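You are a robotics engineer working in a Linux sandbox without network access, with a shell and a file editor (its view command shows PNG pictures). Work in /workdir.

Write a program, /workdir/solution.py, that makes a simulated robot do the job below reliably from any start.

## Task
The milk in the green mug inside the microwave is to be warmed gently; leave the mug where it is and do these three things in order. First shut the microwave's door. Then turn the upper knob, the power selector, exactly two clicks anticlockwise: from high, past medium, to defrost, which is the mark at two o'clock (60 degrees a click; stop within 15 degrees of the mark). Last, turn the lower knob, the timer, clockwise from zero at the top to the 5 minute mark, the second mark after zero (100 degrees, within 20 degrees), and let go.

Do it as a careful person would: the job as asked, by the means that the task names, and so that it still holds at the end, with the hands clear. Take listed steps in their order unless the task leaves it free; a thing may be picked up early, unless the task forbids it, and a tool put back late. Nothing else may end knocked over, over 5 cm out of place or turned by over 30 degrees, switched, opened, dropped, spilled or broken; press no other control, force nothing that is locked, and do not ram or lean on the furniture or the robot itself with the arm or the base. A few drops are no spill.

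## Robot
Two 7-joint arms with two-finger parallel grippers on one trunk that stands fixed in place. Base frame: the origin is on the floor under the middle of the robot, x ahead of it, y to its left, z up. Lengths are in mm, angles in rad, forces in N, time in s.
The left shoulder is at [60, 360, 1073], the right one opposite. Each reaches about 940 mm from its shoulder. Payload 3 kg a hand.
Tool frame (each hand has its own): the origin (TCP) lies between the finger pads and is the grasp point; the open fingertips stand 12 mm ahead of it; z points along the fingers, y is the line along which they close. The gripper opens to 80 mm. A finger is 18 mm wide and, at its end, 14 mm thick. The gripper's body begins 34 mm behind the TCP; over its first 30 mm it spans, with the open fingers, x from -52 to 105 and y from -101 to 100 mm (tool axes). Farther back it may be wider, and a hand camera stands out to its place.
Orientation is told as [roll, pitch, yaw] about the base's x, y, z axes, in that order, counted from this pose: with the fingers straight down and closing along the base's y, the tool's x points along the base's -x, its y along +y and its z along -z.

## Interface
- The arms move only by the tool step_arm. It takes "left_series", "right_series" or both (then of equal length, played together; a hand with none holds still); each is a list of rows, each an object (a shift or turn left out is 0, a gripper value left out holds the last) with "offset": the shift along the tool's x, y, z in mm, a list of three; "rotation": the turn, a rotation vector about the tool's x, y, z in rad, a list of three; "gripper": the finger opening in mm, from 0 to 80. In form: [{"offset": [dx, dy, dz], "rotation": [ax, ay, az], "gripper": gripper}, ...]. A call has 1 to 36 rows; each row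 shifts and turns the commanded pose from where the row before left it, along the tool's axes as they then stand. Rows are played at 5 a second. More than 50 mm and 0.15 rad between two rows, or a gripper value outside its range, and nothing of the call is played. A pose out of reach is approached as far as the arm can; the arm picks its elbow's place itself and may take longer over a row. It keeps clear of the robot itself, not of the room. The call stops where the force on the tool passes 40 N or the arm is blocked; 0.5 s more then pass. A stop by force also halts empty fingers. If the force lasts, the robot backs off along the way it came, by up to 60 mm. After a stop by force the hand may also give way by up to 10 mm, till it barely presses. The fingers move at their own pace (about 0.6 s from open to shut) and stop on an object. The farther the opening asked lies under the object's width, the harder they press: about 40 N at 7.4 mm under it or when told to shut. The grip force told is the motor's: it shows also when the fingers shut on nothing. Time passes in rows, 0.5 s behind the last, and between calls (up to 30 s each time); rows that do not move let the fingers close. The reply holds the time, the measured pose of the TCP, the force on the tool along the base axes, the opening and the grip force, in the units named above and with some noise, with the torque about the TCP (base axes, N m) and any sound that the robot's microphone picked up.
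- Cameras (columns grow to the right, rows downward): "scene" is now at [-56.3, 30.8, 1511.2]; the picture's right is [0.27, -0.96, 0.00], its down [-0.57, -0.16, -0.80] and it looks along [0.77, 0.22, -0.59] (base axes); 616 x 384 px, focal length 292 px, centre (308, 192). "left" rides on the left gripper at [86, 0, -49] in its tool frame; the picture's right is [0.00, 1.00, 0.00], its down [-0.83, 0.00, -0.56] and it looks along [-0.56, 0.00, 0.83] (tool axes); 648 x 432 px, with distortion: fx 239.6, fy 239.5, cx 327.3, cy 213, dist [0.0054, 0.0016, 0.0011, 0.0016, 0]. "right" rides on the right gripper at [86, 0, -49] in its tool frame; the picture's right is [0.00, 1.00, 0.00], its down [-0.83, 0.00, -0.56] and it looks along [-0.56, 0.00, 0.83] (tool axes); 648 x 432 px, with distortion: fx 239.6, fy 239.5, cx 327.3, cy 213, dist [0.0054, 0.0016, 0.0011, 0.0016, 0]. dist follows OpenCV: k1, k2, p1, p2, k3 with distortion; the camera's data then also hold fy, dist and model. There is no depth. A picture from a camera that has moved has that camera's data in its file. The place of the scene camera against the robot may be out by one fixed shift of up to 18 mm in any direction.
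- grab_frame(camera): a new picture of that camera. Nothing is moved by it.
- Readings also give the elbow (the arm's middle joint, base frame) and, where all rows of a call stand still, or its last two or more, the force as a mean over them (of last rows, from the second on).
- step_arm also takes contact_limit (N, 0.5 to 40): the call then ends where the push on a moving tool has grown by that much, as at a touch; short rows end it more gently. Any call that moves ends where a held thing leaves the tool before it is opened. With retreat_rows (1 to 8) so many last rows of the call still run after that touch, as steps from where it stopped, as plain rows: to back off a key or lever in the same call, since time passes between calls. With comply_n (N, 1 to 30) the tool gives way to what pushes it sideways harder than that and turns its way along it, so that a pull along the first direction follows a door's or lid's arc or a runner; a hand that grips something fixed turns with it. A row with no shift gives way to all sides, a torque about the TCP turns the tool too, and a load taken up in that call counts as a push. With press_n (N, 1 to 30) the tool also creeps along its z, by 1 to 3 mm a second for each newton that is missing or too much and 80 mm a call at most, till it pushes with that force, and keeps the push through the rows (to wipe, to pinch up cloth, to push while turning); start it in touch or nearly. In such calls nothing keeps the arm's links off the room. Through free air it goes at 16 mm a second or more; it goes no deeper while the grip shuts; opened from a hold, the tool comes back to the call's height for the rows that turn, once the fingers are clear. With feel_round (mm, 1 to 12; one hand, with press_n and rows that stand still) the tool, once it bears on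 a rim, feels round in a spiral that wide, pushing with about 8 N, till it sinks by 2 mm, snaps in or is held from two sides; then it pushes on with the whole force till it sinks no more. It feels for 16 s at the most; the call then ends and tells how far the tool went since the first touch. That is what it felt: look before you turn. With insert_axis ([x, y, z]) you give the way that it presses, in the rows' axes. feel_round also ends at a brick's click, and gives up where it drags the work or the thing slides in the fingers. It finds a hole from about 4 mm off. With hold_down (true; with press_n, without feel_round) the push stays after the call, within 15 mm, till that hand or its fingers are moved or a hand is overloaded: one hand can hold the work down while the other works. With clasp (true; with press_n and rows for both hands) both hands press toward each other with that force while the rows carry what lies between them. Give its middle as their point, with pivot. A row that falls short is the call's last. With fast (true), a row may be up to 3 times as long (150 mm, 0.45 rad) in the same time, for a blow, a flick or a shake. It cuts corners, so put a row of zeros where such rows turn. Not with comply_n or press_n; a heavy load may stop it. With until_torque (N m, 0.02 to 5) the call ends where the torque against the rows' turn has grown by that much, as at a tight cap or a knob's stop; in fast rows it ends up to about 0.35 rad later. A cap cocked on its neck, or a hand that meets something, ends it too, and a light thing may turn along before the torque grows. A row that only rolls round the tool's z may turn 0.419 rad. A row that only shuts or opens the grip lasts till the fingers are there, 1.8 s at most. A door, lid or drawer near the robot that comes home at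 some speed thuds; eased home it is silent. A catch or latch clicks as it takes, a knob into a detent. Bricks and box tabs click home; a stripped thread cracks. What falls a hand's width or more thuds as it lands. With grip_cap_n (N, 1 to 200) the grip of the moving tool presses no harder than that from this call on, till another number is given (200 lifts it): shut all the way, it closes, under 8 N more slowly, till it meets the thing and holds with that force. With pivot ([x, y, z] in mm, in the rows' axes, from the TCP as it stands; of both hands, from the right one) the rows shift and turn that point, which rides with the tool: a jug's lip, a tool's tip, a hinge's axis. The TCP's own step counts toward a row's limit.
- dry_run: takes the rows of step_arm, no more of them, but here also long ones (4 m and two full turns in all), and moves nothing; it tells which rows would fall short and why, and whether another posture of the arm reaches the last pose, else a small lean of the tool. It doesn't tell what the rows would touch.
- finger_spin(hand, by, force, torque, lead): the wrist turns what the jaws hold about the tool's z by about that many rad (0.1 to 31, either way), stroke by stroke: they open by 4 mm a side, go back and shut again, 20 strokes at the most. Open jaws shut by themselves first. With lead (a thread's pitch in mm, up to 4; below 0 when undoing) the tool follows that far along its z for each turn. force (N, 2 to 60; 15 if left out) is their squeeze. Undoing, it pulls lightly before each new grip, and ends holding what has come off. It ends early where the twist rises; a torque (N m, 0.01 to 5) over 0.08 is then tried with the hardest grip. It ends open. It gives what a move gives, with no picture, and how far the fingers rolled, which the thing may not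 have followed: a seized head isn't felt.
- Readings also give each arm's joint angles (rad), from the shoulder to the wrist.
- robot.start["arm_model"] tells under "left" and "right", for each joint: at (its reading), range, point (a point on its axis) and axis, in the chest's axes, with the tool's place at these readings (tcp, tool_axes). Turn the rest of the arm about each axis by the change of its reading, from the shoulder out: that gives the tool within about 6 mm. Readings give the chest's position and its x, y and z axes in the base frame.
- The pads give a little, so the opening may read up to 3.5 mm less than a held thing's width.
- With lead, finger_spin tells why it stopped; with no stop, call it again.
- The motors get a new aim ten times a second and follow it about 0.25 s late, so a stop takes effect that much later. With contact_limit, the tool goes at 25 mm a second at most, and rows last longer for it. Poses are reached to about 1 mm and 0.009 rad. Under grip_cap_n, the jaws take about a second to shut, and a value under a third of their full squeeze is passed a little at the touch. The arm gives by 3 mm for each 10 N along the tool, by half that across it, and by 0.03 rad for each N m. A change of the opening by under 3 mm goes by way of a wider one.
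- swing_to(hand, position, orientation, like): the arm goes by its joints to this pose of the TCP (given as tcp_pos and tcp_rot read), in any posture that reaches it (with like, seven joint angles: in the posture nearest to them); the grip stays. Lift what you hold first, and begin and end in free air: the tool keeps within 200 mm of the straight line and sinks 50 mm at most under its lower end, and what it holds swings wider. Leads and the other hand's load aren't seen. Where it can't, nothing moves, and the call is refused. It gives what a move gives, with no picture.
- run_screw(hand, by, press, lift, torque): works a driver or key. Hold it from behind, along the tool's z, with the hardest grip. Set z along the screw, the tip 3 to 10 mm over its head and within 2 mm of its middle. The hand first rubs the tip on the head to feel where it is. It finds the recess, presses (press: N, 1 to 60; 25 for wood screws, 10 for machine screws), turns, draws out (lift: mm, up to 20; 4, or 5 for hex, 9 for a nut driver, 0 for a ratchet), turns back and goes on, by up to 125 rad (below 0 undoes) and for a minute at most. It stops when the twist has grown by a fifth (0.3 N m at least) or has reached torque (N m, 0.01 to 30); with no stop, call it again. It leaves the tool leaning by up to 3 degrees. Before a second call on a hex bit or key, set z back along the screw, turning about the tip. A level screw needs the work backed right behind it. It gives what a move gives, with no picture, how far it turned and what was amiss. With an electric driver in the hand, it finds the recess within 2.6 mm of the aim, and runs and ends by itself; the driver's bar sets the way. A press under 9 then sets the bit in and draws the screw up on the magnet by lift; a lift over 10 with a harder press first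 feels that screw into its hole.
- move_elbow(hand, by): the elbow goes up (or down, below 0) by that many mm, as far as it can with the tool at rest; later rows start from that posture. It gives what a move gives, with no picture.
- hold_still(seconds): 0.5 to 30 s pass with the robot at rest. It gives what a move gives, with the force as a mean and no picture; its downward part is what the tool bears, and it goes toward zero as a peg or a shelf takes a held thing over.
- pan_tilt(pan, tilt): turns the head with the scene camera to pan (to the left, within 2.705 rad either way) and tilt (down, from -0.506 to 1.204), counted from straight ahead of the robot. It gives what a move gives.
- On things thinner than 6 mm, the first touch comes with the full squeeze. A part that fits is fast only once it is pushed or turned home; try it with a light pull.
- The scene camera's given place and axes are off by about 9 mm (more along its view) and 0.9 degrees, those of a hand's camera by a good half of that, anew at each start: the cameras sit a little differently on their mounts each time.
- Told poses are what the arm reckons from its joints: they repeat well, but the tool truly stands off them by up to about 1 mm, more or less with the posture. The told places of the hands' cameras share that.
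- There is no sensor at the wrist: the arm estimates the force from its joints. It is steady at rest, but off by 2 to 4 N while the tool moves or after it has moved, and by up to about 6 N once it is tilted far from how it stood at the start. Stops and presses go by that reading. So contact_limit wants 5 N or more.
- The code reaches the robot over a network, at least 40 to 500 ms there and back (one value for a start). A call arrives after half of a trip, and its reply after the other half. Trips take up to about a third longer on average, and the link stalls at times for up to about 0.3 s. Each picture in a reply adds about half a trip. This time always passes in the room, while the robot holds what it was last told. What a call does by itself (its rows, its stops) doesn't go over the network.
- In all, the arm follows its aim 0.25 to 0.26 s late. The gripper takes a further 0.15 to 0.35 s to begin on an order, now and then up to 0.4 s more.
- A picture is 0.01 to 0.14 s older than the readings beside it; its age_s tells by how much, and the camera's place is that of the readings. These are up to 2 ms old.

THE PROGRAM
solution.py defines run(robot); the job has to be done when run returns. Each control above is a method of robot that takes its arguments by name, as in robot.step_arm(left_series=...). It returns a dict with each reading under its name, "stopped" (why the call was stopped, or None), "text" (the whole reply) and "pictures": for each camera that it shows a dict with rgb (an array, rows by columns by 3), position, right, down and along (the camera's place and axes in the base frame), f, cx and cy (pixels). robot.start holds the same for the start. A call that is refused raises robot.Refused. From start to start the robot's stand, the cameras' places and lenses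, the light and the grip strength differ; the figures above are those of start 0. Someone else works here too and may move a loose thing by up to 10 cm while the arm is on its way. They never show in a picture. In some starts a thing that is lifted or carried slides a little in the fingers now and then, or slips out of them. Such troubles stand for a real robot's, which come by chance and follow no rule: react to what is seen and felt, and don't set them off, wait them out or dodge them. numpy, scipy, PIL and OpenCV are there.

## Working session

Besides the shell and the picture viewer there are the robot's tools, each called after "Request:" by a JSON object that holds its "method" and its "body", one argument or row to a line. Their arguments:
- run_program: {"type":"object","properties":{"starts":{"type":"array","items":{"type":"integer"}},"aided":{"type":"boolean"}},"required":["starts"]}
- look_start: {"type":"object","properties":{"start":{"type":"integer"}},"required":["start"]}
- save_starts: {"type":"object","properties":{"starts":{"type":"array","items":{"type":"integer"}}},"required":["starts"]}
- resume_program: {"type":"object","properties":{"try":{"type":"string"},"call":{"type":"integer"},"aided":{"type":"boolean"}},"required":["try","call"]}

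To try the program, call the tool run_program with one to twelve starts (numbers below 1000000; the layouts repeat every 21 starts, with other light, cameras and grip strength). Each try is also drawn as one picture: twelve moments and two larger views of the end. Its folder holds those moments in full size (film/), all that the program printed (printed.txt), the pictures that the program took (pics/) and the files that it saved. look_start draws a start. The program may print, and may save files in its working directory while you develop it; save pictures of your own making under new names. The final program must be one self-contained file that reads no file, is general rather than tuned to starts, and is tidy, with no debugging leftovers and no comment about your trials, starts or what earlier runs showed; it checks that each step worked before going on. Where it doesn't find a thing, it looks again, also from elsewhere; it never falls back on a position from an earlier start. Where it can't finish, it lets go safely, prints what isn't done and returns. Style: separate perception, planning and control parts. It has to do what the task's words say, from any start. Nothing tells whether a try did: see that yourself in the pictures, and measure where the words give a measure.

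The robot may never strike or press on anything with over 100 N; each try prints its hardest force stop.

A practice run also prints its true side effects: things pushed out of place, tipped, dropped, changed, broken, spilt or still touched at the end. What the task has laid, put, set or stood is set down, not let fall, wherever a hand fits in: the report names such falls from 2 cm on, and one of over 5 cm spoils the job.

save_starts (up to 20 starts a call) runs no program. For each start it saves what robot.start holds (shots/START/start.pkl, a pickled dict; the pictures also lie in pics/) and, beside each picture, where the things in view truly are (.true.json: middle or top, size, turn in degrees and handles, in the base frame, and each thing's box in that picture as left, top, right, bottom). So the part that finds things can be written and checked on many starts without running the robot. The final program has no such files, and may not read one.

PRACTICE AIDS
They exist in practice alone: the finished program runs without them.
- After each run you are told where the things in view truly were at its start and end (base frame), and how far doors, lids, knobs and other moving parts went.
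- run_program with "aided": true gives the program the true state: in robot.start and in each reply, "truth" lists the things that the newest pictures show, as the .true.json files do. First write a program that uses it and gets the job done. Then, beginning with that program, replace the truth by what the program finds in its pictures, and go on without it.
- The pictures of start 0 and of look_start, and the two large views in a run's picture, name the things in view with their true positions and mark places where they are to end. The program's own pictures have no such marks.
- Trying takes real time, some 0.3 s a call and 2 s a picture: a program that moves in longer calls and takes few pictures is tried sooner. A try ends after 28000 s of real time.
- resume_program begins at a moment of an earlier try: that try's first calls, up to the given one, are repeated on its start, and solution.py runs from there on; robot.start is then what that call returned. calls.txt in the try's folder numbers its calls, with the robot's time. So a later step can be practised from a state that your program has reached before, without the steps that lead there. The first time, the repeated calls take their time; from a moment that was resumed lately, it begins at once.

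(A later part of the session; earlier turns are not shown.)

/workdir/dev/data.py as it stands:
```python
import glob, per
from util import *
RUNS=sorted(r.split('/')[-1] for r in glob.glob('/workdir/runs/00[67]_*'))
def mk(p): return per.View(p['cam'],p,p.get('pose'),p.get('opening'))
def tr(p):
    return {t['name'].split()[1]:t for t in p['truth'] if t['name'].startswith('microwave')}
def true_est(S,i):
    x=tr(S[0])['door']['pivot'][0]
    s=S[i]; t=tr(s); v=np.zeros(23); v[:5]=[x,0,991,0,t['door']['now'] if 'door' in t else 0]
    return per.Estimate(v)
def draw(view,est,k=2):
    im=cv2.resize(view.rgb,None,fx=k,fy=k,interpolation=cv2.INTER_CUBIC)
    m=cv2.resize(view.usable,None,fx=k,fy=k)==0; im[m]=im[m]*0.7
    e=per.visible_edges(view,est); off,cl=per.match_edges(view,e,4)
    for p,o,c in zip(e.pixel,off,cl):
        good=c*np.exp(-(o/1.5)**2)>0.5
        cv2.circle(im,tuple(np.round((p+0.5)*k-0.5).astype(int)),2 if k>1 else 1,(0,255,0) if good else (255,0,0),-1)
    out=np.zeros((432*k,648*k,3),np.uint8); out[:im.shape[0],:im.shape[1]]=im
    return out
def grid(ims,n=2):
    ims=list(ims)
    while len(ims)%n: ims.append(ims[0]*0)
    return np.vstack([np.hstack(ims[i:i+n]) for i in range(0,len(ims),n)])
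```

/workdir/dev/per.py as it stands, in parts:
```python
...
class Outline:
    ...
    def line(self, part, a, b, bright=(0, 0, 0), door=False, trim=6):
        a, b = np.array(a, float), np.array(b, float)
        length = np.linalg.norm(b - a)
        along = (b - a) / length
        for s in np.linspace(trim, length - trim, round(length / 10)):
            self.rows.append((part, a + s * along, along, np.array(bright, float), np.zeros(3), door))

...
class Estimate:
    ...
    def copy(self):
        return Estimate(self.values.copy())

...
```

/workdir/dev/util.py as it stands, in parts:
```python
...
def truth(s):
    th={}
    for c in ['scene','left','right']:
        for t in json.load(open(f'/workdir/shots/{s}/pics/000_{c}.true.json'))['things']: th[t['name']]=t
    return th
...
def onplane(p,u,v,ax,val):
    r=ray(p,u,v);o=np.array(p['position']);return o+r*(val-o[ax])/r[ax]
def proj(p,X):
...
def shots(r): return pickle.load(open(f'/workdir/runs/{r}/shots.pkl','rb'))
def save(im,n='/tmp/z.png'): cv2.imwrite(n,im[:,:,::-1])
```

```bash
cd /workdir/dev; cat > /tmp/v.py <<'E'
import sys; sys.path.insert(0,'/workdir/dev')
from data import *
for s in (0,1,2,3,7,8,14,15,20):
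    print(s,[(k,np.round(t.get('middle',t.get('top',[0]))).astype(int).tolist(),np.round(t.get('size',[0])).astype(int).tolist()) for k,t in truth(s).items() if not k.startswith('microwave ')])
E
python /tmp/v.py; sed -n 1,60p /workdir/runs/007_start7/log.txt | cut -c1-330
```

```text
0 []
1 [('teaspoon', [0], [140, 29, 14])]
2 [('teaspoon', [0], [140, 29, 14]), ('mug', [0], [116, 78, 95])]
3 []
7 []
8 [('teaspoon', [0], [140, 29, 14])]
14 [('mug', [0], [116, 78, 95]), ('teaspoon', [0], [140, 29, 14]), ('kettle switch', [0], [0]), ('kettle lid', [0], [0]), ('kettle', [0], [219, 156, 196])]
15 []
20 [('mug', [0], [116, 78, 95]), ('teaspoon', [0], [140, 29, 14])]
2.4 left [450.2, 380.7, 1320.0] F [-0.1, -0.4, 0.2] M [-0.03, -0.03, 0.15] o 80.0 0.0 q [0.206, -0.469, -0.182, 1.892, -0.079, 1.712, 0.03] None [70.0, 180.0, 0.0]
4.2 right [479.7, -289.9, 1319.8] F [-0.9, 1.2, -0.8] M [0.1, -0.35, 0.02] o 80.0 0.2 q [0.07, -0.361, 0.073, 1.806, 0.024, 1.693, 0.141] None [70.0, 180.0, 0.0]
10.1 right [522.1, -173.5, 1243.6] F [-2.0, 2.1, -3.3] M [0.34, -0.46, -0.37] o 80.0 0.0 q [0.756, -0.599, -0.253, 2.578, -2.257, 0.724, -0.909] None [70.0, 180.0, 0.0]
11.8 right [562.3, -153.0, 1124.5] F [-3.6, 4.0, -3.1] M [0.49, -0.71, -0.7] o 80.0 0.0 q [0.789, -0.269, -0.271, 2.578, -2.456, 0.92, -0.543] None [70.0, 180.0, 0.0]
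13.4 right [551.8, -284.6, 1173.9] F [-3.6, 1.8, -1.4] M [0.32, -0.18, -0.46] o 80.0 0.0 q [0.641, -0.569, -0.459, 2.649, -2.745, 0.648, -0.571] None [70.0, 180.0, 0.0]
16.5 left [501.1, 240.2, 1230.0] F [-1.4, 0.0, 2.0] M [0.12, -0.09, 0.08] o 0.0 23.0 q [0.682, -0.581, -0.48, 2.311, 0.286, 1.025, -1.107] None [70.0, 180.0, 0.0]
17.8 left [501.2, 240.0, 1169.9] F [0.6, 0.8, 0.6] M [-0.03, -0.02, -0.01] o 0.0 22.7 q [0.691, -0.564, -0.511, 2.442, 0.321, 0.89, -1.183] None [70.0, 180.0, 0.0]
19.2 left [515.8, 202.4, 1087.8] F [0.0, -0.2, 1.3] M [0.1, 0.09, 0.02] o 0.0 22.7 q [0.808, -0.408, -0.562, 2.525, 0.471, 0.66, -1.307] None [70.0, 180.0, 0.0]
32.6 left [713.7, -15.5, 1087.3] F [0.0, 2.0, 0.5] M [-0.1, -0.09, -0.1] o 0.0 22.9 q [1.018, 0.44, -0.545, 1.71, -0.009, 0.482, 0.417] None [9.8, 180.0, 0.0]
34.4 left [635.9, -2.1, 1230.9] F [0.3, 1.8, 2.1] M [-0.03, 0.12, -0.16] o 0.0 22.9 q [1.197, 0.086, -0.62, 1.773, -0.269, 0.752, 0.564] None [9.8, 180.0, 0.0]
36.9 left [620.6, 239.1, 1299.4] F [0.2, 2.3, -1.2] M [-0.21, -0.06, -0.11] o 0.0 22.9 q [1.248, -0.445, -0.922, 1.943, -0.089, 0.922, -0.475] None [9.8, 180.0, 0.0]
38.3 right [562.0, -174.0, 1103.8] F [-2.5, 2.4, -3.2] M [0.29, -0.41, -0.7] o 80.0 0.0 q [0.801, -0.262, -0.326, 2.62, -2.527, 0.944, -0.485] None [9.8, 180.0, 0.0]
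40.0 right [552.2, -283.6, 1174.0] F [-3.4, 2.8, -0.6] M [0.32, -0.24, -0.54] o 80.0 0.1 q [0.649, -0.571, -0.466, 2.653, -2.749, 0.661, -0.569] None [9.8, 180.0, 0.0]
43.2 left [714.3, -16.2, 1087.9] F [-0.8, 2.5, 0.3] M [-0.24, -0.15, -0.21] o 0.0 22.5 q [1.068, 0.457, -0.602, 1.707, 0.051, 0.482, 0.382] None [9.8, 180.0, 0.0]
47.5 left [749.6, -21.2, 1088.0] F [-1.2, 1.7, 1.2] M [-0.13, 0.03, -0.06] o 0.0 22.8 q [1.045, 0.595, -0.639, 1.515, 0.056, 0.588, 0.518] None ['heard: click', -0.0, 180.0, 0.0]
49.3 left [678.2, -22.1, 1230.3] F [0.4, 1.2, -1.4] M [-0.05, -0.09, -0.01] o 0.0 22.7 q [1.288, 0.335, -0.799, 1.525, -0.113, 0.86, 0.63] None [-0.0, 180.0, 0.0]
52.5 left [449.8, 378.7, 1318.7] F [0.3, 0.4, -0.1] M [-0.08, -0.14, 0.16] o 0.0 22.8 q [1.145, -0.747, -0.702, 1.871, -0.469, 1.845, 0.449] None [-0.0, 180.0, 0.0]
54.2 right [561.9, -173.8, 1103.8] F [-3.4, 3.4, -4.1] M [0.29, -0.75, -0.7] o 80.0 0.1 q [0.785, -0.26, -0.311, 2.62, -2.529, 0.942, -0.482] None [-0.0, 180.0, 0.0]
56.7 right [627.3, -157.8, 1009.2] F [-3.8, 4.0, -1.8] M [0.17, -0.24, -0.77] o 80.0 0.0 q [0.738, 0.15, -0.278, 2.429, -2.602, 1.052, -1.204] None [-0.0, 180.0, 0.0]
59.1 right [631.7, -158.2, 971.9] F [-2.1, 3.3, -2.7] M [0.45, -0.52, -0.9] o 80.0 0.1 q [0.719, 0.386, -0.215, 2.424, -2.615, 1.501, -0.096] None [-0.0, 180.0, 0.0]
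61.6 right [627.2, -158.7, 1008.4] F [-1.6, 2.9, -3.8] M [0.24, -0.5, -0.69] o 80.0 0.1 q [0.59, 0.145, -0.133, 2.433, -2.608, 1.059, 0.702] None [-0.0, 180.0, 0.0]
64.1 right [635.5, -108.9, 1008.1] F [-3.6, 3.3, -3.1] M [-0.03, -0.51, -0.47] o 80.0 0.1 q [0.735, 0.302, -0.084, 2.225, -2.035, 1.239, -0.536] None [-0.0, 180.0, 0.0]
65.7 right [702.4, -173.4, 979.5] F [-1.7, 2.4, -2.6] M [0.27, -0.6, -0.49] o 80.0 0.1 q [0.565, 0.361, -0.202, 2.201, -2.695, 1.004, -0.175] None [-0.0, 180.0, 0.0]
67.0 right [696.6, -173.0, 931.9] F [-2.8, 2.7, -2.1] M [0.32, -0.46, -0.59] o 80.0 0.0 q [0.604, 0.464, -0.225, 2.203, -2.688, 1.089, -0.112] None [-0.0, 180.0, 0.0]
69.0 right [702.0, -174.5, 1045.1] F [-0.7, 3.1, -3.9] M [0.22, -0.35, -0.55] o 58.0 0.1 q [0.527, 0.222, -0.176, 2.201, -2.674, 0.89, 0.26] None [-0.0, 180.0, 0.0]
71.8 right [752.0, -173.7, 1043.8] F [-3.7, 2.2, -2.5] M [0.12, -0.49, -0.54] o 58.0 0.1 q [0.489, 0.346, -0.18, 2.019, -2.705, 0.819, 0.279] None [-0.0, 180.0, 0.0]
73.9 right [751.9, -173.4, 1043.9] F [-3.8, 2.1, -3.0] M [0.17, -0.52, -0.44] o 38.6 24.0 q [0.489, 0.344, -0.18, 2.019, -2.705, 0.819, 0.279] None [-0.0, 179.9, 0.0]
77.1 right [751.9, -173.6, 1044.0] F [-2.8, 2.7, -3.7] M [0.35, -0.42, -0.51] o 38.6 24.0 q [0.621, 0.356, -0.319, 2.016, -2.695, 0.799, -0.731] None ['heard: click', -0.0, 119.8, 0.0]
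78.4 right [751.9, -173.6, 1044.0] F [-2.6, 3.2, -3.7] M [0.34, -0.39, -0.52] o 57.6 0.2 q [0.621, 0.356, -0.319, 2.016, -2.695, 0.799, -0.731] None [-0.0, 119.8, 0.0]
79.4 right [702.3, -173.4, 1043.0] F [-0.2, 3.2, -2.5] M [0.42, -0.48, -0.63] o 57.6 0.1 q [0.656, 0.232, -0.309, 2.197, -2.679, 0.876, -0.757] None [-0.0, 119.8, 0.0]
81.1 right [702.2, -173.1, 979.7] F [-2.9, 3.7, -2.1] M [0.28, -0.48, -0.64] o 79.6 0.1 q [0.592, 0.365, -0.225, 2.203, -2.679, 1.009, -0.173] None [-0.0, 119.8, 0.0]
82.9 right [701.8, -174.0, 1043.7] F [-2.3, 2.3, -1.7] M [0.15, -0.45, -0.6] o 57.6 0.0 q [0.522, 0.222, -0.175, 2.203, -2.688, 0.89, 0.269] None [-0.0, 119.8, 0.0]
85.8 right [752.3, -173.5, 1044.2] F [-2.0, 2.8, -3.5] M [0.13, -0.33, -0.54] o 57.6 0.1 q [0.529, 0.349, -0.22, 2.018, -2.691, 0.815, 0.279] None [-0.0, 119.8, 0.0]
87.8 right [752.2, -173.3, 1044.0] F [-1.9, 3.4, -3.1] M [0.11, -0.3, -0.7] o 38.9 24.1 q [0.529, 0.349, -0.22, 2.018, -2.691, 0.815, 0.279] None [-0.0, 119.8, 0.0]
91.0 right [752.2, -173.5, 1044.0] F [-2.8, 3.5, -3.8] M [0.15, -0.8, -0.93] o 38.9 24.3 q [0.66, 0.363, -0.36, 2.014, -2.691, 0.803, -0.723] None ['heard: click', -0.0, 59.7, 0.0]
92.3 right [752.2, -173.5, 1044.0] F [-2.5, 2.9, -3.8] M [0.17, -0.62, -0.58] o 57.9 0.0 q [0.66, 0.363, -0.36, 2.014, -2.691, 0.803, -0.723] None [-0.0, 59.7, 0.0]
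93.3 right [702.0, -173.6, 1044.0] F [-1.4, 1.8, -2.2] M [0.21, -0.37, -0.37] o 57.9 0.0 q [0.698, 0.234, -0.351, 2.197, -2.669, 0.871, -0.756] None [-0.0, 59.7, 0.0]
95.0 right [702.4, -173.1, 978.8] F [-3.4, 3.6, -3.1] M [0.32, -0.57, -0.65] o 80.0 0.1 q [0.628, 0.37, -0.264, 2.199, -2.679, 1.004, -0.157] None [-0.0, 59.7, 0.0]
96.4 right [701.4, -173.8, 947.4] F [-1.6, 2.8, -1.5] M [0.27, -0.3, -0.47] o 57.9 0.1 q [0.702, 0.45, -0.333, 2.19, -2.676, 1.038, -0.433] None [-0.0, 59.7, 0.0]
99.3 right [752.1, -173.6, 947.0] F [-3.3, 2.4, -2.0] M [0.31, -0.27, -0.46] o 57.9 0.0 q [0.648, 0.555, -0.33, 2.009, -2.704, 0.949, -0.41] None [-0.0, 59.7, 0.0]
101.3 right [752.3, -173.5, 947.5] F [-2.8, 2.5, -2.0] M [0.33, -0.27, -0.53] o 38.7 23.7 q [0.648, 0.555, -0.33, 2.007, -2.704, 0.949, -0.41] None [-0.0, 59.7, 0.1]
104.6 right [752.3, -173.7, 947.4] F [-2.5, 2.2, -0.6] M [0.36, -0.21, -0.64] o 38.7 23.8 q [0.524, 0.536, -0.201, 2.014, -2.724, 0.976, 0.197] None [-0.0, 59.7, 37.8]
105.8 right [752.3, -173.8, 947.5] F [-2.1, 1.4, -0.7] M [0.32, -0.2, -0.5] o 57.9 0.0 q [0.522, 0.536, -0.199, 2.014, -2.724, 0.976, 0.204] None [-0.0, 59.7, 38.1]
107.0 right [702.1, -173.2, 946.4] F [-2.0, 2.8, -2.4] M [0.23, -0.37, -0.7] o 57.9 0.1 q [0.562, 0.436, -0.19, 2.192, -2.691, 1.063, 0.187] None [-0.0, 59.7, 37.6]
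108.2 right [697.4, -173.2, 932.4] F [-2.1, 2.0, -2.9] M [0.35, -0.5, -0.64] o 79.8 0.0 q [0.614, 0.466, -0.236, 2.201, -2.683, 1.084, -0.119] None [-0.0, 59.7, 37.2]
109.7 right [701.1, -174.0, 946.9] F [-3.1, 1.9, -3.3] M [0.25, -0.61, -0.42] o 57.9 0.0 q [0.66, 0.445, -0.29, 2.192, -2.683, 1.047, -0.445] None [-0.0, 59.7, 36.7]
112.5 right [751.9, -174.0, 947.1] F [-1.6, 3.6, -1.6] M [0.22, -0.22, -0.84] o 57.9 0.0 q [0.609, 0.548, -0.29, 2.011, -2.7, 0.958, -0.429] None [-0.0, 59.7, 35.6]
115.3 right [752.0, -173.7, 946.3] F [-1.3, 3.7, -1.7] M [0.26, -0.23, -0.78] o 38.4 23.9 q [0.611, 0.55, -0.29, 2.009, -2.7, 0.958, -0.429] None [-0.0, 59.7, 35.5]
118.6 right [752.0, -173.3, 946.3] F [-1.9, 6.0, -7.4] M [0.29, -0.39, -0.63] o 38.4 23.6 q [0.489, 0.532, -0.162, 2.014, -2.724, 0.977, 0.185] None [-0.0, 59.7, 73.6]
121.4 right [752.2, -173.2, 945.0] F [-2.1, 2.9, -2.6] M [0.22, -0.47, -0.8] o 58.4 0.1 q [0.489, 0.538, -0.162, 2.016, -2.726, 0.991, 0.192] None [-0.0, 59.7, 73.3]
122.4 right [701.7, -174.1, 949.3] F [-2.0, 1.1, -2.2] M [0.37, -0.53, -0.54] o 58.4 0.1 q [0.525, 0.426, -0.155, 2.197, -2.698, 1.066, 0.173] None [-0.0, 59.7, 73.0]
123.7 right [697.0, -173.9, 931.4] F [-3.1, 4.3, -2.1] M [0.34, -0.37, -0.83] o 80.0 0.1 q [0.576, 0.463, -0.199, 2.203, -2.69, 1.091, -0.129] None [-0.0, 59.7, 72.7]
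125.2 right [702.2, -172.7, 947.5] F [-2.5, 2.0, -1.0] M [0.28, -0.3, -0.61] o 58.2 0.0 q [0.623, 0.442, -0.253, 2.19, -2.688, 1.051, -0.456] None [-0.0, 59.7, 72.3]
127.8 right [751.8, -174.6, 946.2] F [-2.8, 3.0, -3.3] M [0.34, -0.46, -0.6] o 58.2 0.0 q [0.578, 0.545, -0.257, 2.012, -2.709, 0.969, -0.445] None [-0.0, 59.7, 71.6]
129.8 right [751.9, -173.7, 946.3] F [-2.8, 5.2, -3.4] M [0.39, -0.49, -0.56] o 38.7 24.4 q [0.578, 0.545, -0.255, 2.012, -2.709, 0.969, -0.445] None [-0.0, 59.7, 71.4]
133.1 right [751.9, -173.3, 946.3] F [-2.3, 4.9, -1.1] M [0.26, -0.38, -0.56] o 38.7 24.0 q [0.457, 0.532, -0.129, 2.018, -2.728, 0.991, 0.171] None [-0.0, 59.7, 109.6]
134.3 right [751.8, -174.3, 946.4] F [-3.0, 3.6, -1.4] M [0.31, -0.34, -0.79] o 57.9 0.0 q [0.457, 0.531, -0.131, 2.018, -2.73, 0.991, 0.173] None [-0.0, 59.7, 109.6]
135.4 right [701.9, -174.3, 947.3] F [-1.8, 3.6, -3.4] M [0.28, -0.63, -0.64] o 57.9 0.1 q [0.489, 0.428, -0.12, 2.199, -2.71, 1.073, 0.175] None [-0.0, 59.7, 109.4]
136.6 right [698.0, -172.5, 932.1] F [-3.1, 2.7, -1.6] M [0.23, -0.42, -0.46] o 79.8 0.1 q [0.545, 0.463, -0.164, 2.199, -2.693, 1.101, -0.143] None [-0.0, 59.7, 109.2]
138.0 right [641.1, -173.8, 983.5] F [-1.5, 2.8, -1.7] M [0.34, -0.36, -0.6] o 79.8 0.0 q [0.578, 0.223, -0.157, 2.405, -2.66, 1.089, -0.194] None [-0.0, 59.7, 108.9]
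```

```bash
cd /workdir/dev; cat > sol.py <<'E'
"""Warm the milk: shut the microwave's door, select defrost, set the timer to five minutes.

Perception fits an edge model of the microwave to the pictures, planning turns that fit into tool
poses, and control plays and checks the moves. Lengths are in mm and angles in degrees.

The microwave's own frame lies at the middle of its front: x inward, y to the left, z up.
Knob angles count clockwise from twelve o'clock.
"""
from dataclasses import dataclass
from functools import cached_property
from itertools import product

import cv2
import numpy as np
from scipy.spatial.transform import Rotation

X, Y, Z = np.eye(3)


def turn(axis, degrees):
    return Rotation.from_rotvec(np.radians(degrees) * np.asarray(axis, float)).as_matrix()


def unit(vector):
    return vector / np.maximum(np.linalg.norm(vector, axis=-1, keepdims=True), 1e-9)


def dot(a, b):
    return np.sum(a * b, axis=-1)


# ======================================================================================
# The microwave's build
# ======================================================================================

HALF_WIDTH, TOP, BOTTOM, DEPTH = 228.0, 128.0, -127.0, 355.0
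FRONT_TOP, FRONT_THICKNESS, CASE_BOTTOM, BEVEL = 125.0, 27.0, -121.3, 1.2
DOOR_EDGE, PANEL_EDGE = -114.0, -118.2
WINDOW = (-59.2, 185.9, -79.6, 83.4)  # right, left, low, high
CAVITY, CAVITY_MOUTH = (-108.0, 204.5, -103.8, 101.0), 33.0
HANDLE_BOX = ((-47, -98, -85), (-29, -80, 85))
HINGE = np.array([0, HALF_WIDTH, 0])
TURNTABLE = np.array([180.0, 40.0, -40.0])  # at half a mug's height
KNOB_RADIUS, KNOB_HEIGHT, BAR_HEIGHT = 19.4, 19.0, 32.0


@dataclass(frozen=True)
class Knob:
    name: str
    centre: np.ndarray
    first: float  # where the task says that it stands
    goal: float
    tolerance: float
    longest_stroke: float  # keeps the wide gripper off what the microwave stands on
    look_from: np.ndarray  # the tool's place, from the centre, that shows the bar well


POWER = Knob("power selector", np.array([0, -173.5, 53]), 180, 60, 6, 62, np.array([-70, 0, -65]))
TIMER = Knob("timer", np.array([0, -173.5, -44]), 0, 103, 8, 36, np.array([-75, 0, -15]))


class Outline:
    """Points along the microwave's edges, with their direction and, if known, their brighter side."""

    def __init__(self):
        self._samples = []
        self._add_case()
        self._add_door()
        self._add_panel()
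        self.point, self.along, self.brighter, self.facing, self.on_door = map(np.array, zip(*self._samples))
        self.solids = [  # low corner, high corner, whether it swings with the door
            ((CAVITY_MOUTH + 1, 1 - HALF_WIDTH, CASE_BOTTOM + 1), (DEPTH - 1, HALF_WIDTH - 1, TOP - 1), False),
            ((BEVEL + 1, 1 - HALF_WIDTH, BOTTOM + 1), (FRONT_THICKNESS + 2, PANEL_EDGE - 1, FRONT_TOP - 1), False),
            ((BEVEL + 1, DOOR_EDGE + 1, BOTTOM + 1), (FRONT_THICKNESS - 1, HALF_WIDTH - 1, FRONT_TOP - 1), True),
            (*HANDLE_BOX, True)]

    def _add_case(self):
        self._frame(CAVITY_MOUTH, CAVITY, inside=1, trim=16)
        self._line((FRONT_THICKNESS, PANEL_EDGE, CASE_BOTTOM), (FRONT_THICKNESS, HALF_WIDTH, CASE_BOTTOM), Z)
        for x in (FRONT_THICKNESS, DEPTH):
            self._line((x, -HALF_WIDTH, TOP), (x, HALF_WIDTH, TOP))
        for y in (-HALF_WIDTH, HALF_WIDTH):
            self._line((FRONT_THICKNESS, y, TOP), (DEPTH, y, TOP))

    def _add_door(self):
        for x in (BEVEL, FRONT_THICKNESS):
            self._frame(x, WINDOW, inside=-1, on_door=True)
            for z in (BOTTOM, FRONT_TOP):
                self._line((x, DOOR_EDGE, z), (x, HALF_WIDTH, z), on_door=True)
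        self._line((BEVEL, HALF_WIDTH + 2, BOTTOM), (BEVEL, HALF_WIDTH + 2, FRONT_TOP), on_door=True)
        self._line((BEVEL, DOOR_EDGE, BOTTOM), (BEVEL, DOOR_EDGE, FRONT_TOP), Y, on_door=True)
        self._line((FRONT_THICKNESS, DOOR_EDGE, BOTTOM), (FRONT_THICKNESS, DOOR_EDGE, FRONT_TOP), on_door=True)

    def _add_panel(self):
        for z in (BOTTOM, FRONT_TOP):
            self._line((BEVEL, -HALF_WIDTH, z), (BEVEL, PANEL_EDGE, z))
        self._line((BEVEL, PANEL_EDGE, BOTTOM), (BEVEL, PANEL_EDGE, FRONT_TOP), -Y)
        self._line((BEVEL, -HALF_WIDTH, BOTTOM), (BEVEL, -HALF_WIDTH, FRONT_TOP))
        for knob, angle in product((POWER, TIMER), range(0, 360, 12)):
            out = turn(X, angle) @ Z
            foot, along = knob.centre + KNOB_RADIUS * out, np.cross(X, out)
            self._samples.append((foot, along, -out, out, False))
            self._samples.append((foot - KNOB_HEIGHT * X, along, -out, -out, False))

    def _line(self, a, b, brighter=(0, 0, 0), on_door=False, trim=6):
        a, b = np.array(a, float), np.array(b, float)
        length, along = np.linalg.norm(b - a), unit(b - a)
        for s in np.linspace(trim, length - trim, round(length / 10)):
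            self._samples.append((a + s * along, along, np.array(brighter, float), np.zeros(3), on_door))

    def _frame(self, x, bounds, inside, **options):
        right, left, low, high = bounds
        self._line((x, right, low), (x, left, low), inside * Z, **options)
        self._line((x, right, high), (x, left, high), -inside * Z, **options)
        self._line((x, right, low), (x, right, high), inside * Y, **options)
        self._line((x, left, low), (x, left, high), -inside * Y, **options)


OUTLINE = Outline()

# ======================================================================================
# Perception
# ======================================================================================

CAMERAS = ("scene", "left", "right")
# How far each value of an Estimate may be off before any picture is weighed.
SPREAD = np.r_[[100] * 3, 20, 30, [14] * 3, [0.8] * 3, [4] * 3, [0.4] * 3, [4] * 3, [0.4] * 3]
FAINT_EDGE = 0.012  # the relative step in brightness per pixel that counts as half an edge
DIRECTIONS = 16


@dataclass(frozen=True)
class Estimate:
    """The microwave's position, yaw and door angle, then each camera's shift and turn on its mount."""
    values: np.ndarray

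    @property
    def position(self):
        return self.values[:3]

    @property
    def yaw(self):
        return self.values[3]

    @property
    def door(self):
        return self.values[4]

    @staticmethod
    def mount_slice(camera):
        first = 5 + 6 * CAMERAS.index(camera)
        return slice(first, first + 6)

    def mount(self, camera):
        return self.values[self.mount_slice(camera)]

    def but(self, position=None, yaw=None, door=None):
        values = self.values.copy()
        for where, value in ((slice(3), position), (3, yaw), (4, door)):
            if value is not None:
                values[where] = value
        return Estimate(values)

    def frame(self, of_door=False):
        """Rotation and origin, in the base frame, of the case or of the door."""
        axes = turn(Z, self.yaw)
        swing = turn(Z, -self.door if of_door else 0)
        return axes @ swing, self.position + axes @ (HINGE - swing @ HINGE)

    def place(self, points, on_door):
        (axes, origin), (door_axes, door_origin) = self.frame(), self.frame(of_door=True)
        return np.where(on_door[:, None], points @ door_axes.T + door_origin, points @ axes.T + origin)


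class View:
    """A picture with its camera model."""

    def __init__(self, camera, picture):
        self.camera = camera
        self.rgb = np.ascontiguousarray(picture["rgb"], np.uint8)
        self.grey = cv2.GaussianBlur(self.rgb.astype(np.float32).mean(axis=2), (0, 0), 0.8)
        self.origin = np.array(picture["position"], float)
        self.axes = np.array([picture[key] for key in ("right", "down", "along")], float)
        self.focal = np.array([picture["f"], picture.get("fy", picture["f"])], float)
        self.centre = np.array([picture["cx"], picture["cy"]], float)
        self.distortion = np.array(picture.get("dist", np.zeros(5)), float)
        self.usable = np.zeros(self.grey.shape, np.uint8)
        self.usable[4:-4, 4:-4] = 1

    def mask_gripper(self, tool, opening):
        for side in (-1, 1):
            finger = np.array([(x, side * (opening / 2 + y), z) for x in (-16, 16)
                               for y, z in ((-8, 16), (20, 16), (-8, -12), (5, -40), (48, -40))])
            pixels = self.project(tool.position + finger @ tool.axes.T, np.zeros(6))
            cv2.fillConvexPoly(self.usable, cv2.convexHull(pixels.astype(np.int32)), 0)
        self.usable[-45:] = 0

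    def project(self, points, mount):
        axes = Rotation.from_rotvec(np.radians(mount[3:])).as_matrix() @ self.axes
        local = (points - self.origin - mount[:3] @ self.axes) @ axes.T
        depth = np.maximum(local[..., 2], 1)
        x, y = local[..., 0] / depth, local[..., 1] / depth
        k1, k2, p1, p2, k3 = self.distortion
        r2 = np.minimum(x * x + y * y, 9)
        scale = 1 + r2 * (k1 + r2 * (k2 + r2 * k3))
        u = x * scale + 2 * p1 * x * y + p2 * (r2 + 2 * x * x)
        v = y * scale + 2 * p2 * x * y + p1 * (r2 + 2 * y * y)
        return np.stack([u, v], -1) * self.focal + self.centre

    def ray(self, pixel):
        return unit(np.r_[(pixel - self.centre) / self.focal, 1] @ self.axes)

    @staticmethod
    def sample(image, pixels):
        flat = np.clip(pixels, -9, 9999).astype(np.float32).reshape(len(pixels), -1, 2)
        return cv2.remap(image, flat[..., 0], flat[..., 1], cv2.INTER_LINEAR).reshape(pixels.shape[:-1])

    @cached_property
    def edge_maps(self):
        """Blurred edge strength by direction: first toward the brighter side, then for either side."""
        down, right = np.gradient(np.log(self.grey + 20))
        maps = []
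        for angle in np.arange(DIRECTIONS) * 2 * np.pi / DIRECTIONS:
            c, s = np.cos(angle), np.sin(angle)
            slope = np.maximum(c * right + s * down - np.abs(c * down - s * right), 0).astype(np.float32)
            strength = slope ** 2 / (slope ** 2 + FAINT_EDGE ** 2)
            maps.append((cv2.GaussianBlur(strength, (0, 0), 1.5) - cv2.GaussianBlur(strength, (0, 0), 6)) * self.usable)
        maps = np.array(maps)
        return np.concatenate([maps, np.maximum(maps, np.roll(maps, DIRECTIONS // 2, axis=0))])


@dataclass(frozen=True)
class Edges:
    """The outline's points that one view shows."""
    index: np.ndarray
    point: np.ndarray
    pixel: np.ndarray
    normal: np.ndarray  # in the picture; toward the brighter side where that is known
    signed: np.ndarray

    def only(self, chosen):
        return Edges(*(array[chosen] for array in (self.index, self.point, self.pixel, self.normal, self.signed)))

    def of_part(self, door):
        return self.only(OUTLINE.on_door[self.index] == door)


def visible_edges(view, estimate):
    points, along, brighter, facing = (
        estimate.place(OUTLINE.point + step, OUTLINE.on_door)
        for step in (0, OUTLINE.along, OUTLINE.brighter, OUTLINE.facing))
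    rays = points - view.origin
    seen = (dot(facing - points, rays) <= 0) & (rays @ view.axes[2] > 30)
    for low, high, on_door in OUTLINE.solids:
        axes, origin = estimate.frame(on_door)
        eye, local = (view.origin - origin) @ axes, rays @ axes + 1e-9
        crossings = np.array([(low - eye) / local, (high - eye) / local])
        enter, leave = crossings.min(axis=0).max(axis=1), crossings.max(axis=0).min(axis=1)
        seen &= ~((enter < leave) & (enter < 1) & (leave > 0))
    pixels, along, brighter = view.project(np.array([points, along, brighter]), estimate.mount(view.camera))
    normal = unit(along - pixels)[:, ::-1] * [1, -1]
    normal[dot(normal, brighter - pixels) < 0] *= -1
    seen &= view.sample(view.usable, pixels) > 0
    return Edges(np.arange(len(points)), points, pixels, normal, OUTLINE.brighter.any(axis=1)).only(seen)


def match_edges(view, edges, reach):
    """For each point: the pixels along its normal to the likeliest edge, and that edge's clarity (0 to 1)."""
    if len(edges.index) == 0:
        return np.zeros(0), np.zeros(0)
    steps = np.arange(-reach - 1, reach + 1.01, 0.5)
    normal = edges.normal[:, None, None]
    grid = (edges.pixel[:, None, None] + steps[:, None, None] * normal
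            + np.arange(-3, 4)[:, None] * normal[..., ::-1] * [1, -1])
    profile = view.sample(view.grey, grid).mean(axis=2)
    slope = (profile[:, 2:] - profile[:, :-2]) / (profile.mean(axis=1, keepdims=True) + 20)
    slope = np.where(edges.signed[:, None], slope, np.abs(slope))
    before, middle, after, steps = slope[:, :-2], slope[:, 1:-1], slope[:, 2:], steps[2:-2]
    is_peak = (middle >= before) & (middle > after) & (middle > 0)
    clarity = is_peak * middle ** 2 / (middle ** 2 + FAINT_EDGE ** 2)
    best = np.argmax(clarity * np.abs(middle) ** 0.25 * np.exp(-(steps / reach) ** 2), axis=1)
    peak = np.arange(len(best)), best
    bend = np.minimum(before[peak] - 2 * middle[peak] + after[peak], -1e-9)
    return steps[best] + np.clip(0.25 * (before[peak] - after[peak]) / bend, -0.5, 0.5), clarity[peak]


def support(view, estimate, door):
    """The share of the door's or the case's outline that the picture bears out."""
    offset, clarity = match_edges(view, visible_edges(view, estimate).of_part(door), reach=4)
    return np.sum(clarity * np.exp(-(offset / 1.5) ** 2)) / max(len(offset), 40)


def edge_slopes(view, estimate, edges):
    """How far each edge moves along its normal with each value of the estimate."""
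    slopes = np.zeros((len(edges.index), len(SPREAD)))
    for i in np.r_[:5, Estimate.mount_slice(view.camera)]:
        nudged = Estimate(estimate.values + 0.01 * np.eye(len(SPREAD))[i])
        points = nudged.place(OUTLINE.point[edges.index], OUTLINE.on_door[edges.index])
        slopes[:, i] = dot(view.project(points, nudged.mount(view.camera)) - edges.pixel, edges.normal) / 0.01
    return slopes


def refine(views, estimate, spread=SPREAD):
    """Robust least squares that draws the outline onto the edges of all the views together."""
    prior = np.r_[estimate.values[:5], np.zeros(len(spread) - 5)]
    for reach in (8, 6, 4, 3, 2.5, 2.5):
        seen = [(view, visible_edges(view, estimate)) for view in views]
        slopes = np.vstack([edge_slopes(view, estimate, edges) for view, edges in seen])
        offset, clarity = np.hstack([match_edges(view, edges, reach) for view, edges in seen])
        step = np.zeros(len(spread))
        for _ in range(4):
            weight = 0.2 * clarity / (1 + ((offset - slopes @ step) / (0.35 * reach)) ** 2)
            step = np.linalg.solve(slopes.T @ (slopes * weight[:, None]) + np.diag(spread ** -2.0),
                                   slopes.T @ (weight * offset) + (prior - estimate.values) / spread ** 2)
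        estimate = Estimate(estimate.values + step)
    return estimate


def coarse_scores(view, estimate, door, shifts=np.zeros((1, 3))):
    """How well the door's or the case's outline lies on edges, for each shift of the microwave."""
    edges = visible_edges(view, estimate).of_part(door)
    direction = np.round(np.arctan2(edges.normal[:, 1], edges.normal[:, 0]) * DIRECTIONS / (2 * np.pi))
    layer = direction.astype(int) % DIRECTIONS + DIRECTIONS * ~edges.signed
    pixels = view.project(edges.point + shifts[:, None], estimate.mount(view.camera))
    height, width = view.grey.shape
    column, row = np.moveaxis(np.clip(np.round(pixels), 0, [width - 1, height - 1]).astype(int), -1, 0)
    return view.edge_maps[layer, row, column].sum(axis=1) / (len(layer) + 40)


def sweep_door(views, estimate):
    candidates = [estimate.but(door=angle) for angle in np.arange(0, 110, 1.0)]
    return max(candidates, key=lambda c: sum(coarse_scores(view, c, door=True)[0] for view in views))


def search(view, estimate, anchor, ray, distances, leeway, yaws):
    """The best fit whose point `anchor` lies within `leeway` of a ray from the camera."""
    sideways = unit(np.cross(ray, Z))
    plane = np.array([sideways, np.cross(ray, sideways)])
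    found = []
    for distance, yaw in product(distances, yaws):
        guess = estimate.but(position=view.origin + distance * ray - turn(Z, yaw) @ anchor, yaw=yaw)
        steps = np.arange(-leeway, leeway, 2.5 * distance / view.focal[0])
        shifts = np.array(list(product(steps, steps))) @ plane
        scores = coarse_scores(view, guess, False, shifts)
        found.append((scores.max(), guess.but(position=guess.position + shifts[scores.argmax()])))
    found.sort(key=lambda pair: -pair[0])
    fits = [refine([view], sweep_door([view], guess)) for _, guess in found[:4]]
    return max(fits, key=lambda fit: support(view, fit, door=False))


def green_spots(view):
    """The middles of the largest green patches."""
    hsv = cv2.cvtColor(cv2.GaussianBlur(view.rgb, (0, 0), 1), cv2.COLOR_RGB2HSV)
    _, _, stats, middles = cv2.connectedComponentsWithStats(cv2.inRange(hsv, (35, 90, 25), (85, 255, 255)))
    areas = stats[1:, cv2.CC_STAT_AREA]
    return [middles[1 + i] for i in np.argsort(-areas)[:3] if areas[i] >= 15]


def spot_microwave(view):
    """The microwave around a green mug, roughly, or None."""
    blank = Estimate(np.zeros(len(SPREAD))).but(door=90)
    fits = [search(view, blank, TURNTABLE, view.ray(spot), np.geomspace(700, 1600, 20), 110, range(-30, 31, 10))
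            for spot in green_spots(view)]
    best = max(fits, key=lambda fit: support(view, fit, door=False), default=None)
    return best if best is not None and support(view, best, door=False) > 0.5 else None


def locate_nearby(view, estimate):
    """Find the microwave in a close view when the estimate may be some centimetres off."""
    offset = estimate.position - view.origin
    distances = np.linalg.norm(offset) + np.arange(-60, 61, 12)
    return search(view, estimate, np.zeros(3), unit(offset), distances, 50, estimate.yaw + np.arange(-8, 9, 4))


def bar_direction(view, estimate, knob):
    """The direction (0 to 180) of the bar on a knob, and how many times it stands out from the others."""
    axes, origin = estimate.frame()
    angles = np.arange(0, 180, 1.0)
    across, along = np.meshgrid(np.arange(-9, 9.1, 0.5), np.arange(-13, 13.1, 1), indexing="ij")
    patch = np.stack([np.full_like(along, -BAR_HEIGHT), across, along], -1)
    points = np.array([patch @ turn(X, angle).T for angle in angles]) + knob.centre
    pixels = view.project(points @ axes.T + origin, estimate.mount(view.camera))
    if not view.sample(view.usable, pixels).all():
        return 0.0, 0.0
    energy = np.mean(np.diff(view.sample(view.grey, pixels).mean(axis=2), axis=1) ** 2, axis=1)
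    return angles[energy.argmax()], energy.max() / max(np.median(energy), 1e-9)
E
cat > d2.py <<'E'
import glob, sol, time
from util import *
from types import SimpleNamespace as NS
RUNS=sorted(r.split('/')[-1] for r in glob.glob('/workdir/runs/00[67]_*'))
def mk(p):
    v=sol.View(p['cam'],p)
    if 'pose' in p: v.mask_gripper(NS(position=p['pose'][0],axes=p['pose'][1]),p['opening'])
    return v
def tr(p): return {t['name'].split()[1]:t for t in p['truth'] if t['name'].startswith('microwave')}
def true_est(S,door):
    v=np.zeros(23); v[:5]=[tr(S[0])['door']['pivot'][0],0,991,0,door]; return sol.Estimate(v)
def draw(view,est,k=2):
    im=cv2.resize(view.rgb,None,fx=k,fy=k,interpolation=cv2.INTER_CUBIC)
    m=cv2.resize(view.usable,None,fx=k,fy=k)==0; im[m]=im[m]*0.7
    e=sol.visible_edges(view,est); off,cl=sol.match_edges(view,e,4)
    for p,o,c in zip(e.pixel,off,cl):
        good=c*np.exp(-(o/1.5)**2)>0.5
        cv2.circle(im,tuple(np.round((p+0.5)*k-0.5).astype(int)),2 if k>1 else 1,(0,255,0) if good else (255,0,0),-1)
    out=np.zeros((432*k,648*k,3),np.uint8); out[:im.shape[0],:im.shape[1]]=im
    return out
def grid(ims,n=2):
    ims=list(ims)
    while len(ims)%n: ims.append(ims[0]*0)
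    return np.vstack([np.hstack(ims[i:i+n]) for i in range(0,len(ims),n)])
E
cat > t2.py <<'E'
from d2 import *
for r in RUNS:
    S=shots(r); t=true_est(S,70); V=[mk(s) for s in S]
    t0=time.time(); e=sol.spot_microwave(V[0]); t1=time.time()
    if e is None: print(r,'none'); continue
    print(r,len(sol.green_spots(V[0])),'scene',(e.values-t.values)[:5],'%.2f %.2f  %.1fs'%(sol.support(V[0],e,False),sol.support(V[0],e,True),t1-t0),end=' | ')
    e=sol.locate_nearby(V[4],e); t2=time.time()
    print('near',(e.values-t.values)[:5],'%.2f %.2f %.1fs'%(sol.support(V[4],e,False),sol.support(V[4],e,True),t2-t1))
E
python t2.py; nproc
```

```text
006_start10 1 scene [ -4.93   2.66 -15.33   0.08  -0.2 ] 0.82 0.84  2.9s | near [ 0.65  2.45 -2.17  0.13 -0.85] 0.83 0.58 1.6s
006_start3 1 scene [  1.51  -2.23 -17.65  -0.28  -0.64] 0.82 0.77  2.2s | near [-0.19 -4.71  3.95 -0.34 -1.23] 0.82 0.57 1.6s
007_start11 1 scene [-18.78   0.64  -5.23   0.2   -0.37] 0.81 0.72  2.7s | near [ 1.44 -2.76 -2.23  0.01 -0.84] 0.82 0.59 1.6s
007_start13 1 scene [ -2.18   7.57 -13.11  -0.62 -80.13] 0.84 0.52  2.6s | near [ 0.38 -2.13 -1.59  0.37 -0.68] 0.85 0.50 1.4s
007_start16 1 scene [10.48 -4.01 -9.41  0.13 -0.15] 0.81 0.82  3.5s | near [ 0.79  3.32 -1.02 -0.39 -0.87] 0.84 0.59 1.5s
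007_start2 1 scene [-4.34 13.19 -9.43  0.35 -0.41] 0.84 0.74  2.6s | near [ 1.02 -0.91 -2.62  0.02 -0.82] 0.85 0.56 1.6s
007_start23 1 scene [ 11.8   16.02 -10.88   1.4   -0.16] 0.82 0.81  2.9s | near [ 1.58 -1.4   4.57 -0.08 -0.81] 0.87 0.60 1.6s
007_start28 1 scene [  7.12 -17.07 -13.7   -0.74  -0.26] 0.85 0.74  2.2s | near [ -3.88   3.87   5.54  -0.35 -33.16] 0.86 0.43 1.6s
007_start7 1 scene [  9.5  -10.51 -10.57  -0.78  -0.45] 0.84 0.79  2.4s | near [  6.81   3.57  -8.1    0.15 -33.29] 0.85 0.26 1.6s
007_start9 1 scene [-3.59 -1.61 -4.47  0.15 -0.22] 0.82 0.74  3.6s | near [ 3.59 -4.11 -3.7  -0.3  -0.55] 0.86 0.57 1.6s
2
```

```bash
cd /workdir/dev; cat > t3.py <<'E'
from d2 import *
import matplotlib; matplotlib.use('Agg'); import matplotlib.pyplot as plt
ids=[0,1,3,4,6,8,9,10,12]
fig,ax=plt.subplots(3,3,figsize=(16,10))
A=np.arange(0,110,1.)
ims=[]
for r in RUNS:
    S=shots(r); V=[mk(s) for s in S]
    e=sol.refine([V[4]],true_est(S,70)); es=sol.refine([V[0]],true_est(S,70))
    for a,i in zip(ax.ravel(),ids):
        a.plot(A,[sol.coarse_scores(V[i],(es if i==0 else e).but(door=x),True)[0] for x in A]); a.set_title(S[i]['cam']+S[i]['tag'])
    if len(ims)<4: ims.append(draw(V[1],e,1))
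plt.savefig('/tmp/p.png'); save(grid(ims))
E
python t3.py
```

```text
Traceback (most recent call last):
  File "/workdir/dev/t3.py", line 2, in <module>
    import matplotlib; matplotlib.use('Agg'); import matplotlib.pyplot as plt
    ^^^^^^^^^^^^^^^^^
ModuleNotFoundError: No module named 'matplotlib'
```

```bash
cd /workdir/dev; cat > t3.py <<'E'
from d2 import *
ids=[0,1,3,4,6,8,9,10,12]
P=[np.full((300,560,3),255,np.uint8) for i in ids]
A=np.arange(0,110,1.)
ims=[]
for k,r in enumerate(RUNS):
    S=shots(r); V=[mk(s) for s in S]
    e=sol.refine([V[4]],true_est(S,70)); es=sol.refine([V[0]],true_est(S,70))
    for a,i in zip(P,ids):
        y=np.array([sol.coarse_scores(V[i],(es if i==0 else e).but(door=x),True)[0] for x in A])
        cv2.polylines(a,[np.c_[A*5,250-y*1000].astype(np.int32)],False,(25*k,0,255-25*k)); cv2.putText(a,S[i]['cam']+S[i]['tag'],(400,20),0,0.6,(0,0,0)); cv2.line(a,(0,250),(560,250),(0,0,0)); cv2.line(a,(559,0),(559,300),(0,0,0))
    if len(ims)<3: ims.append(cv2.resize(draw(V[1],e,1),(560,373)))
save(np.vstack([grid(P,3),np.hstack(ims)]))
E
python t3.py
```

```text
(no output)
```

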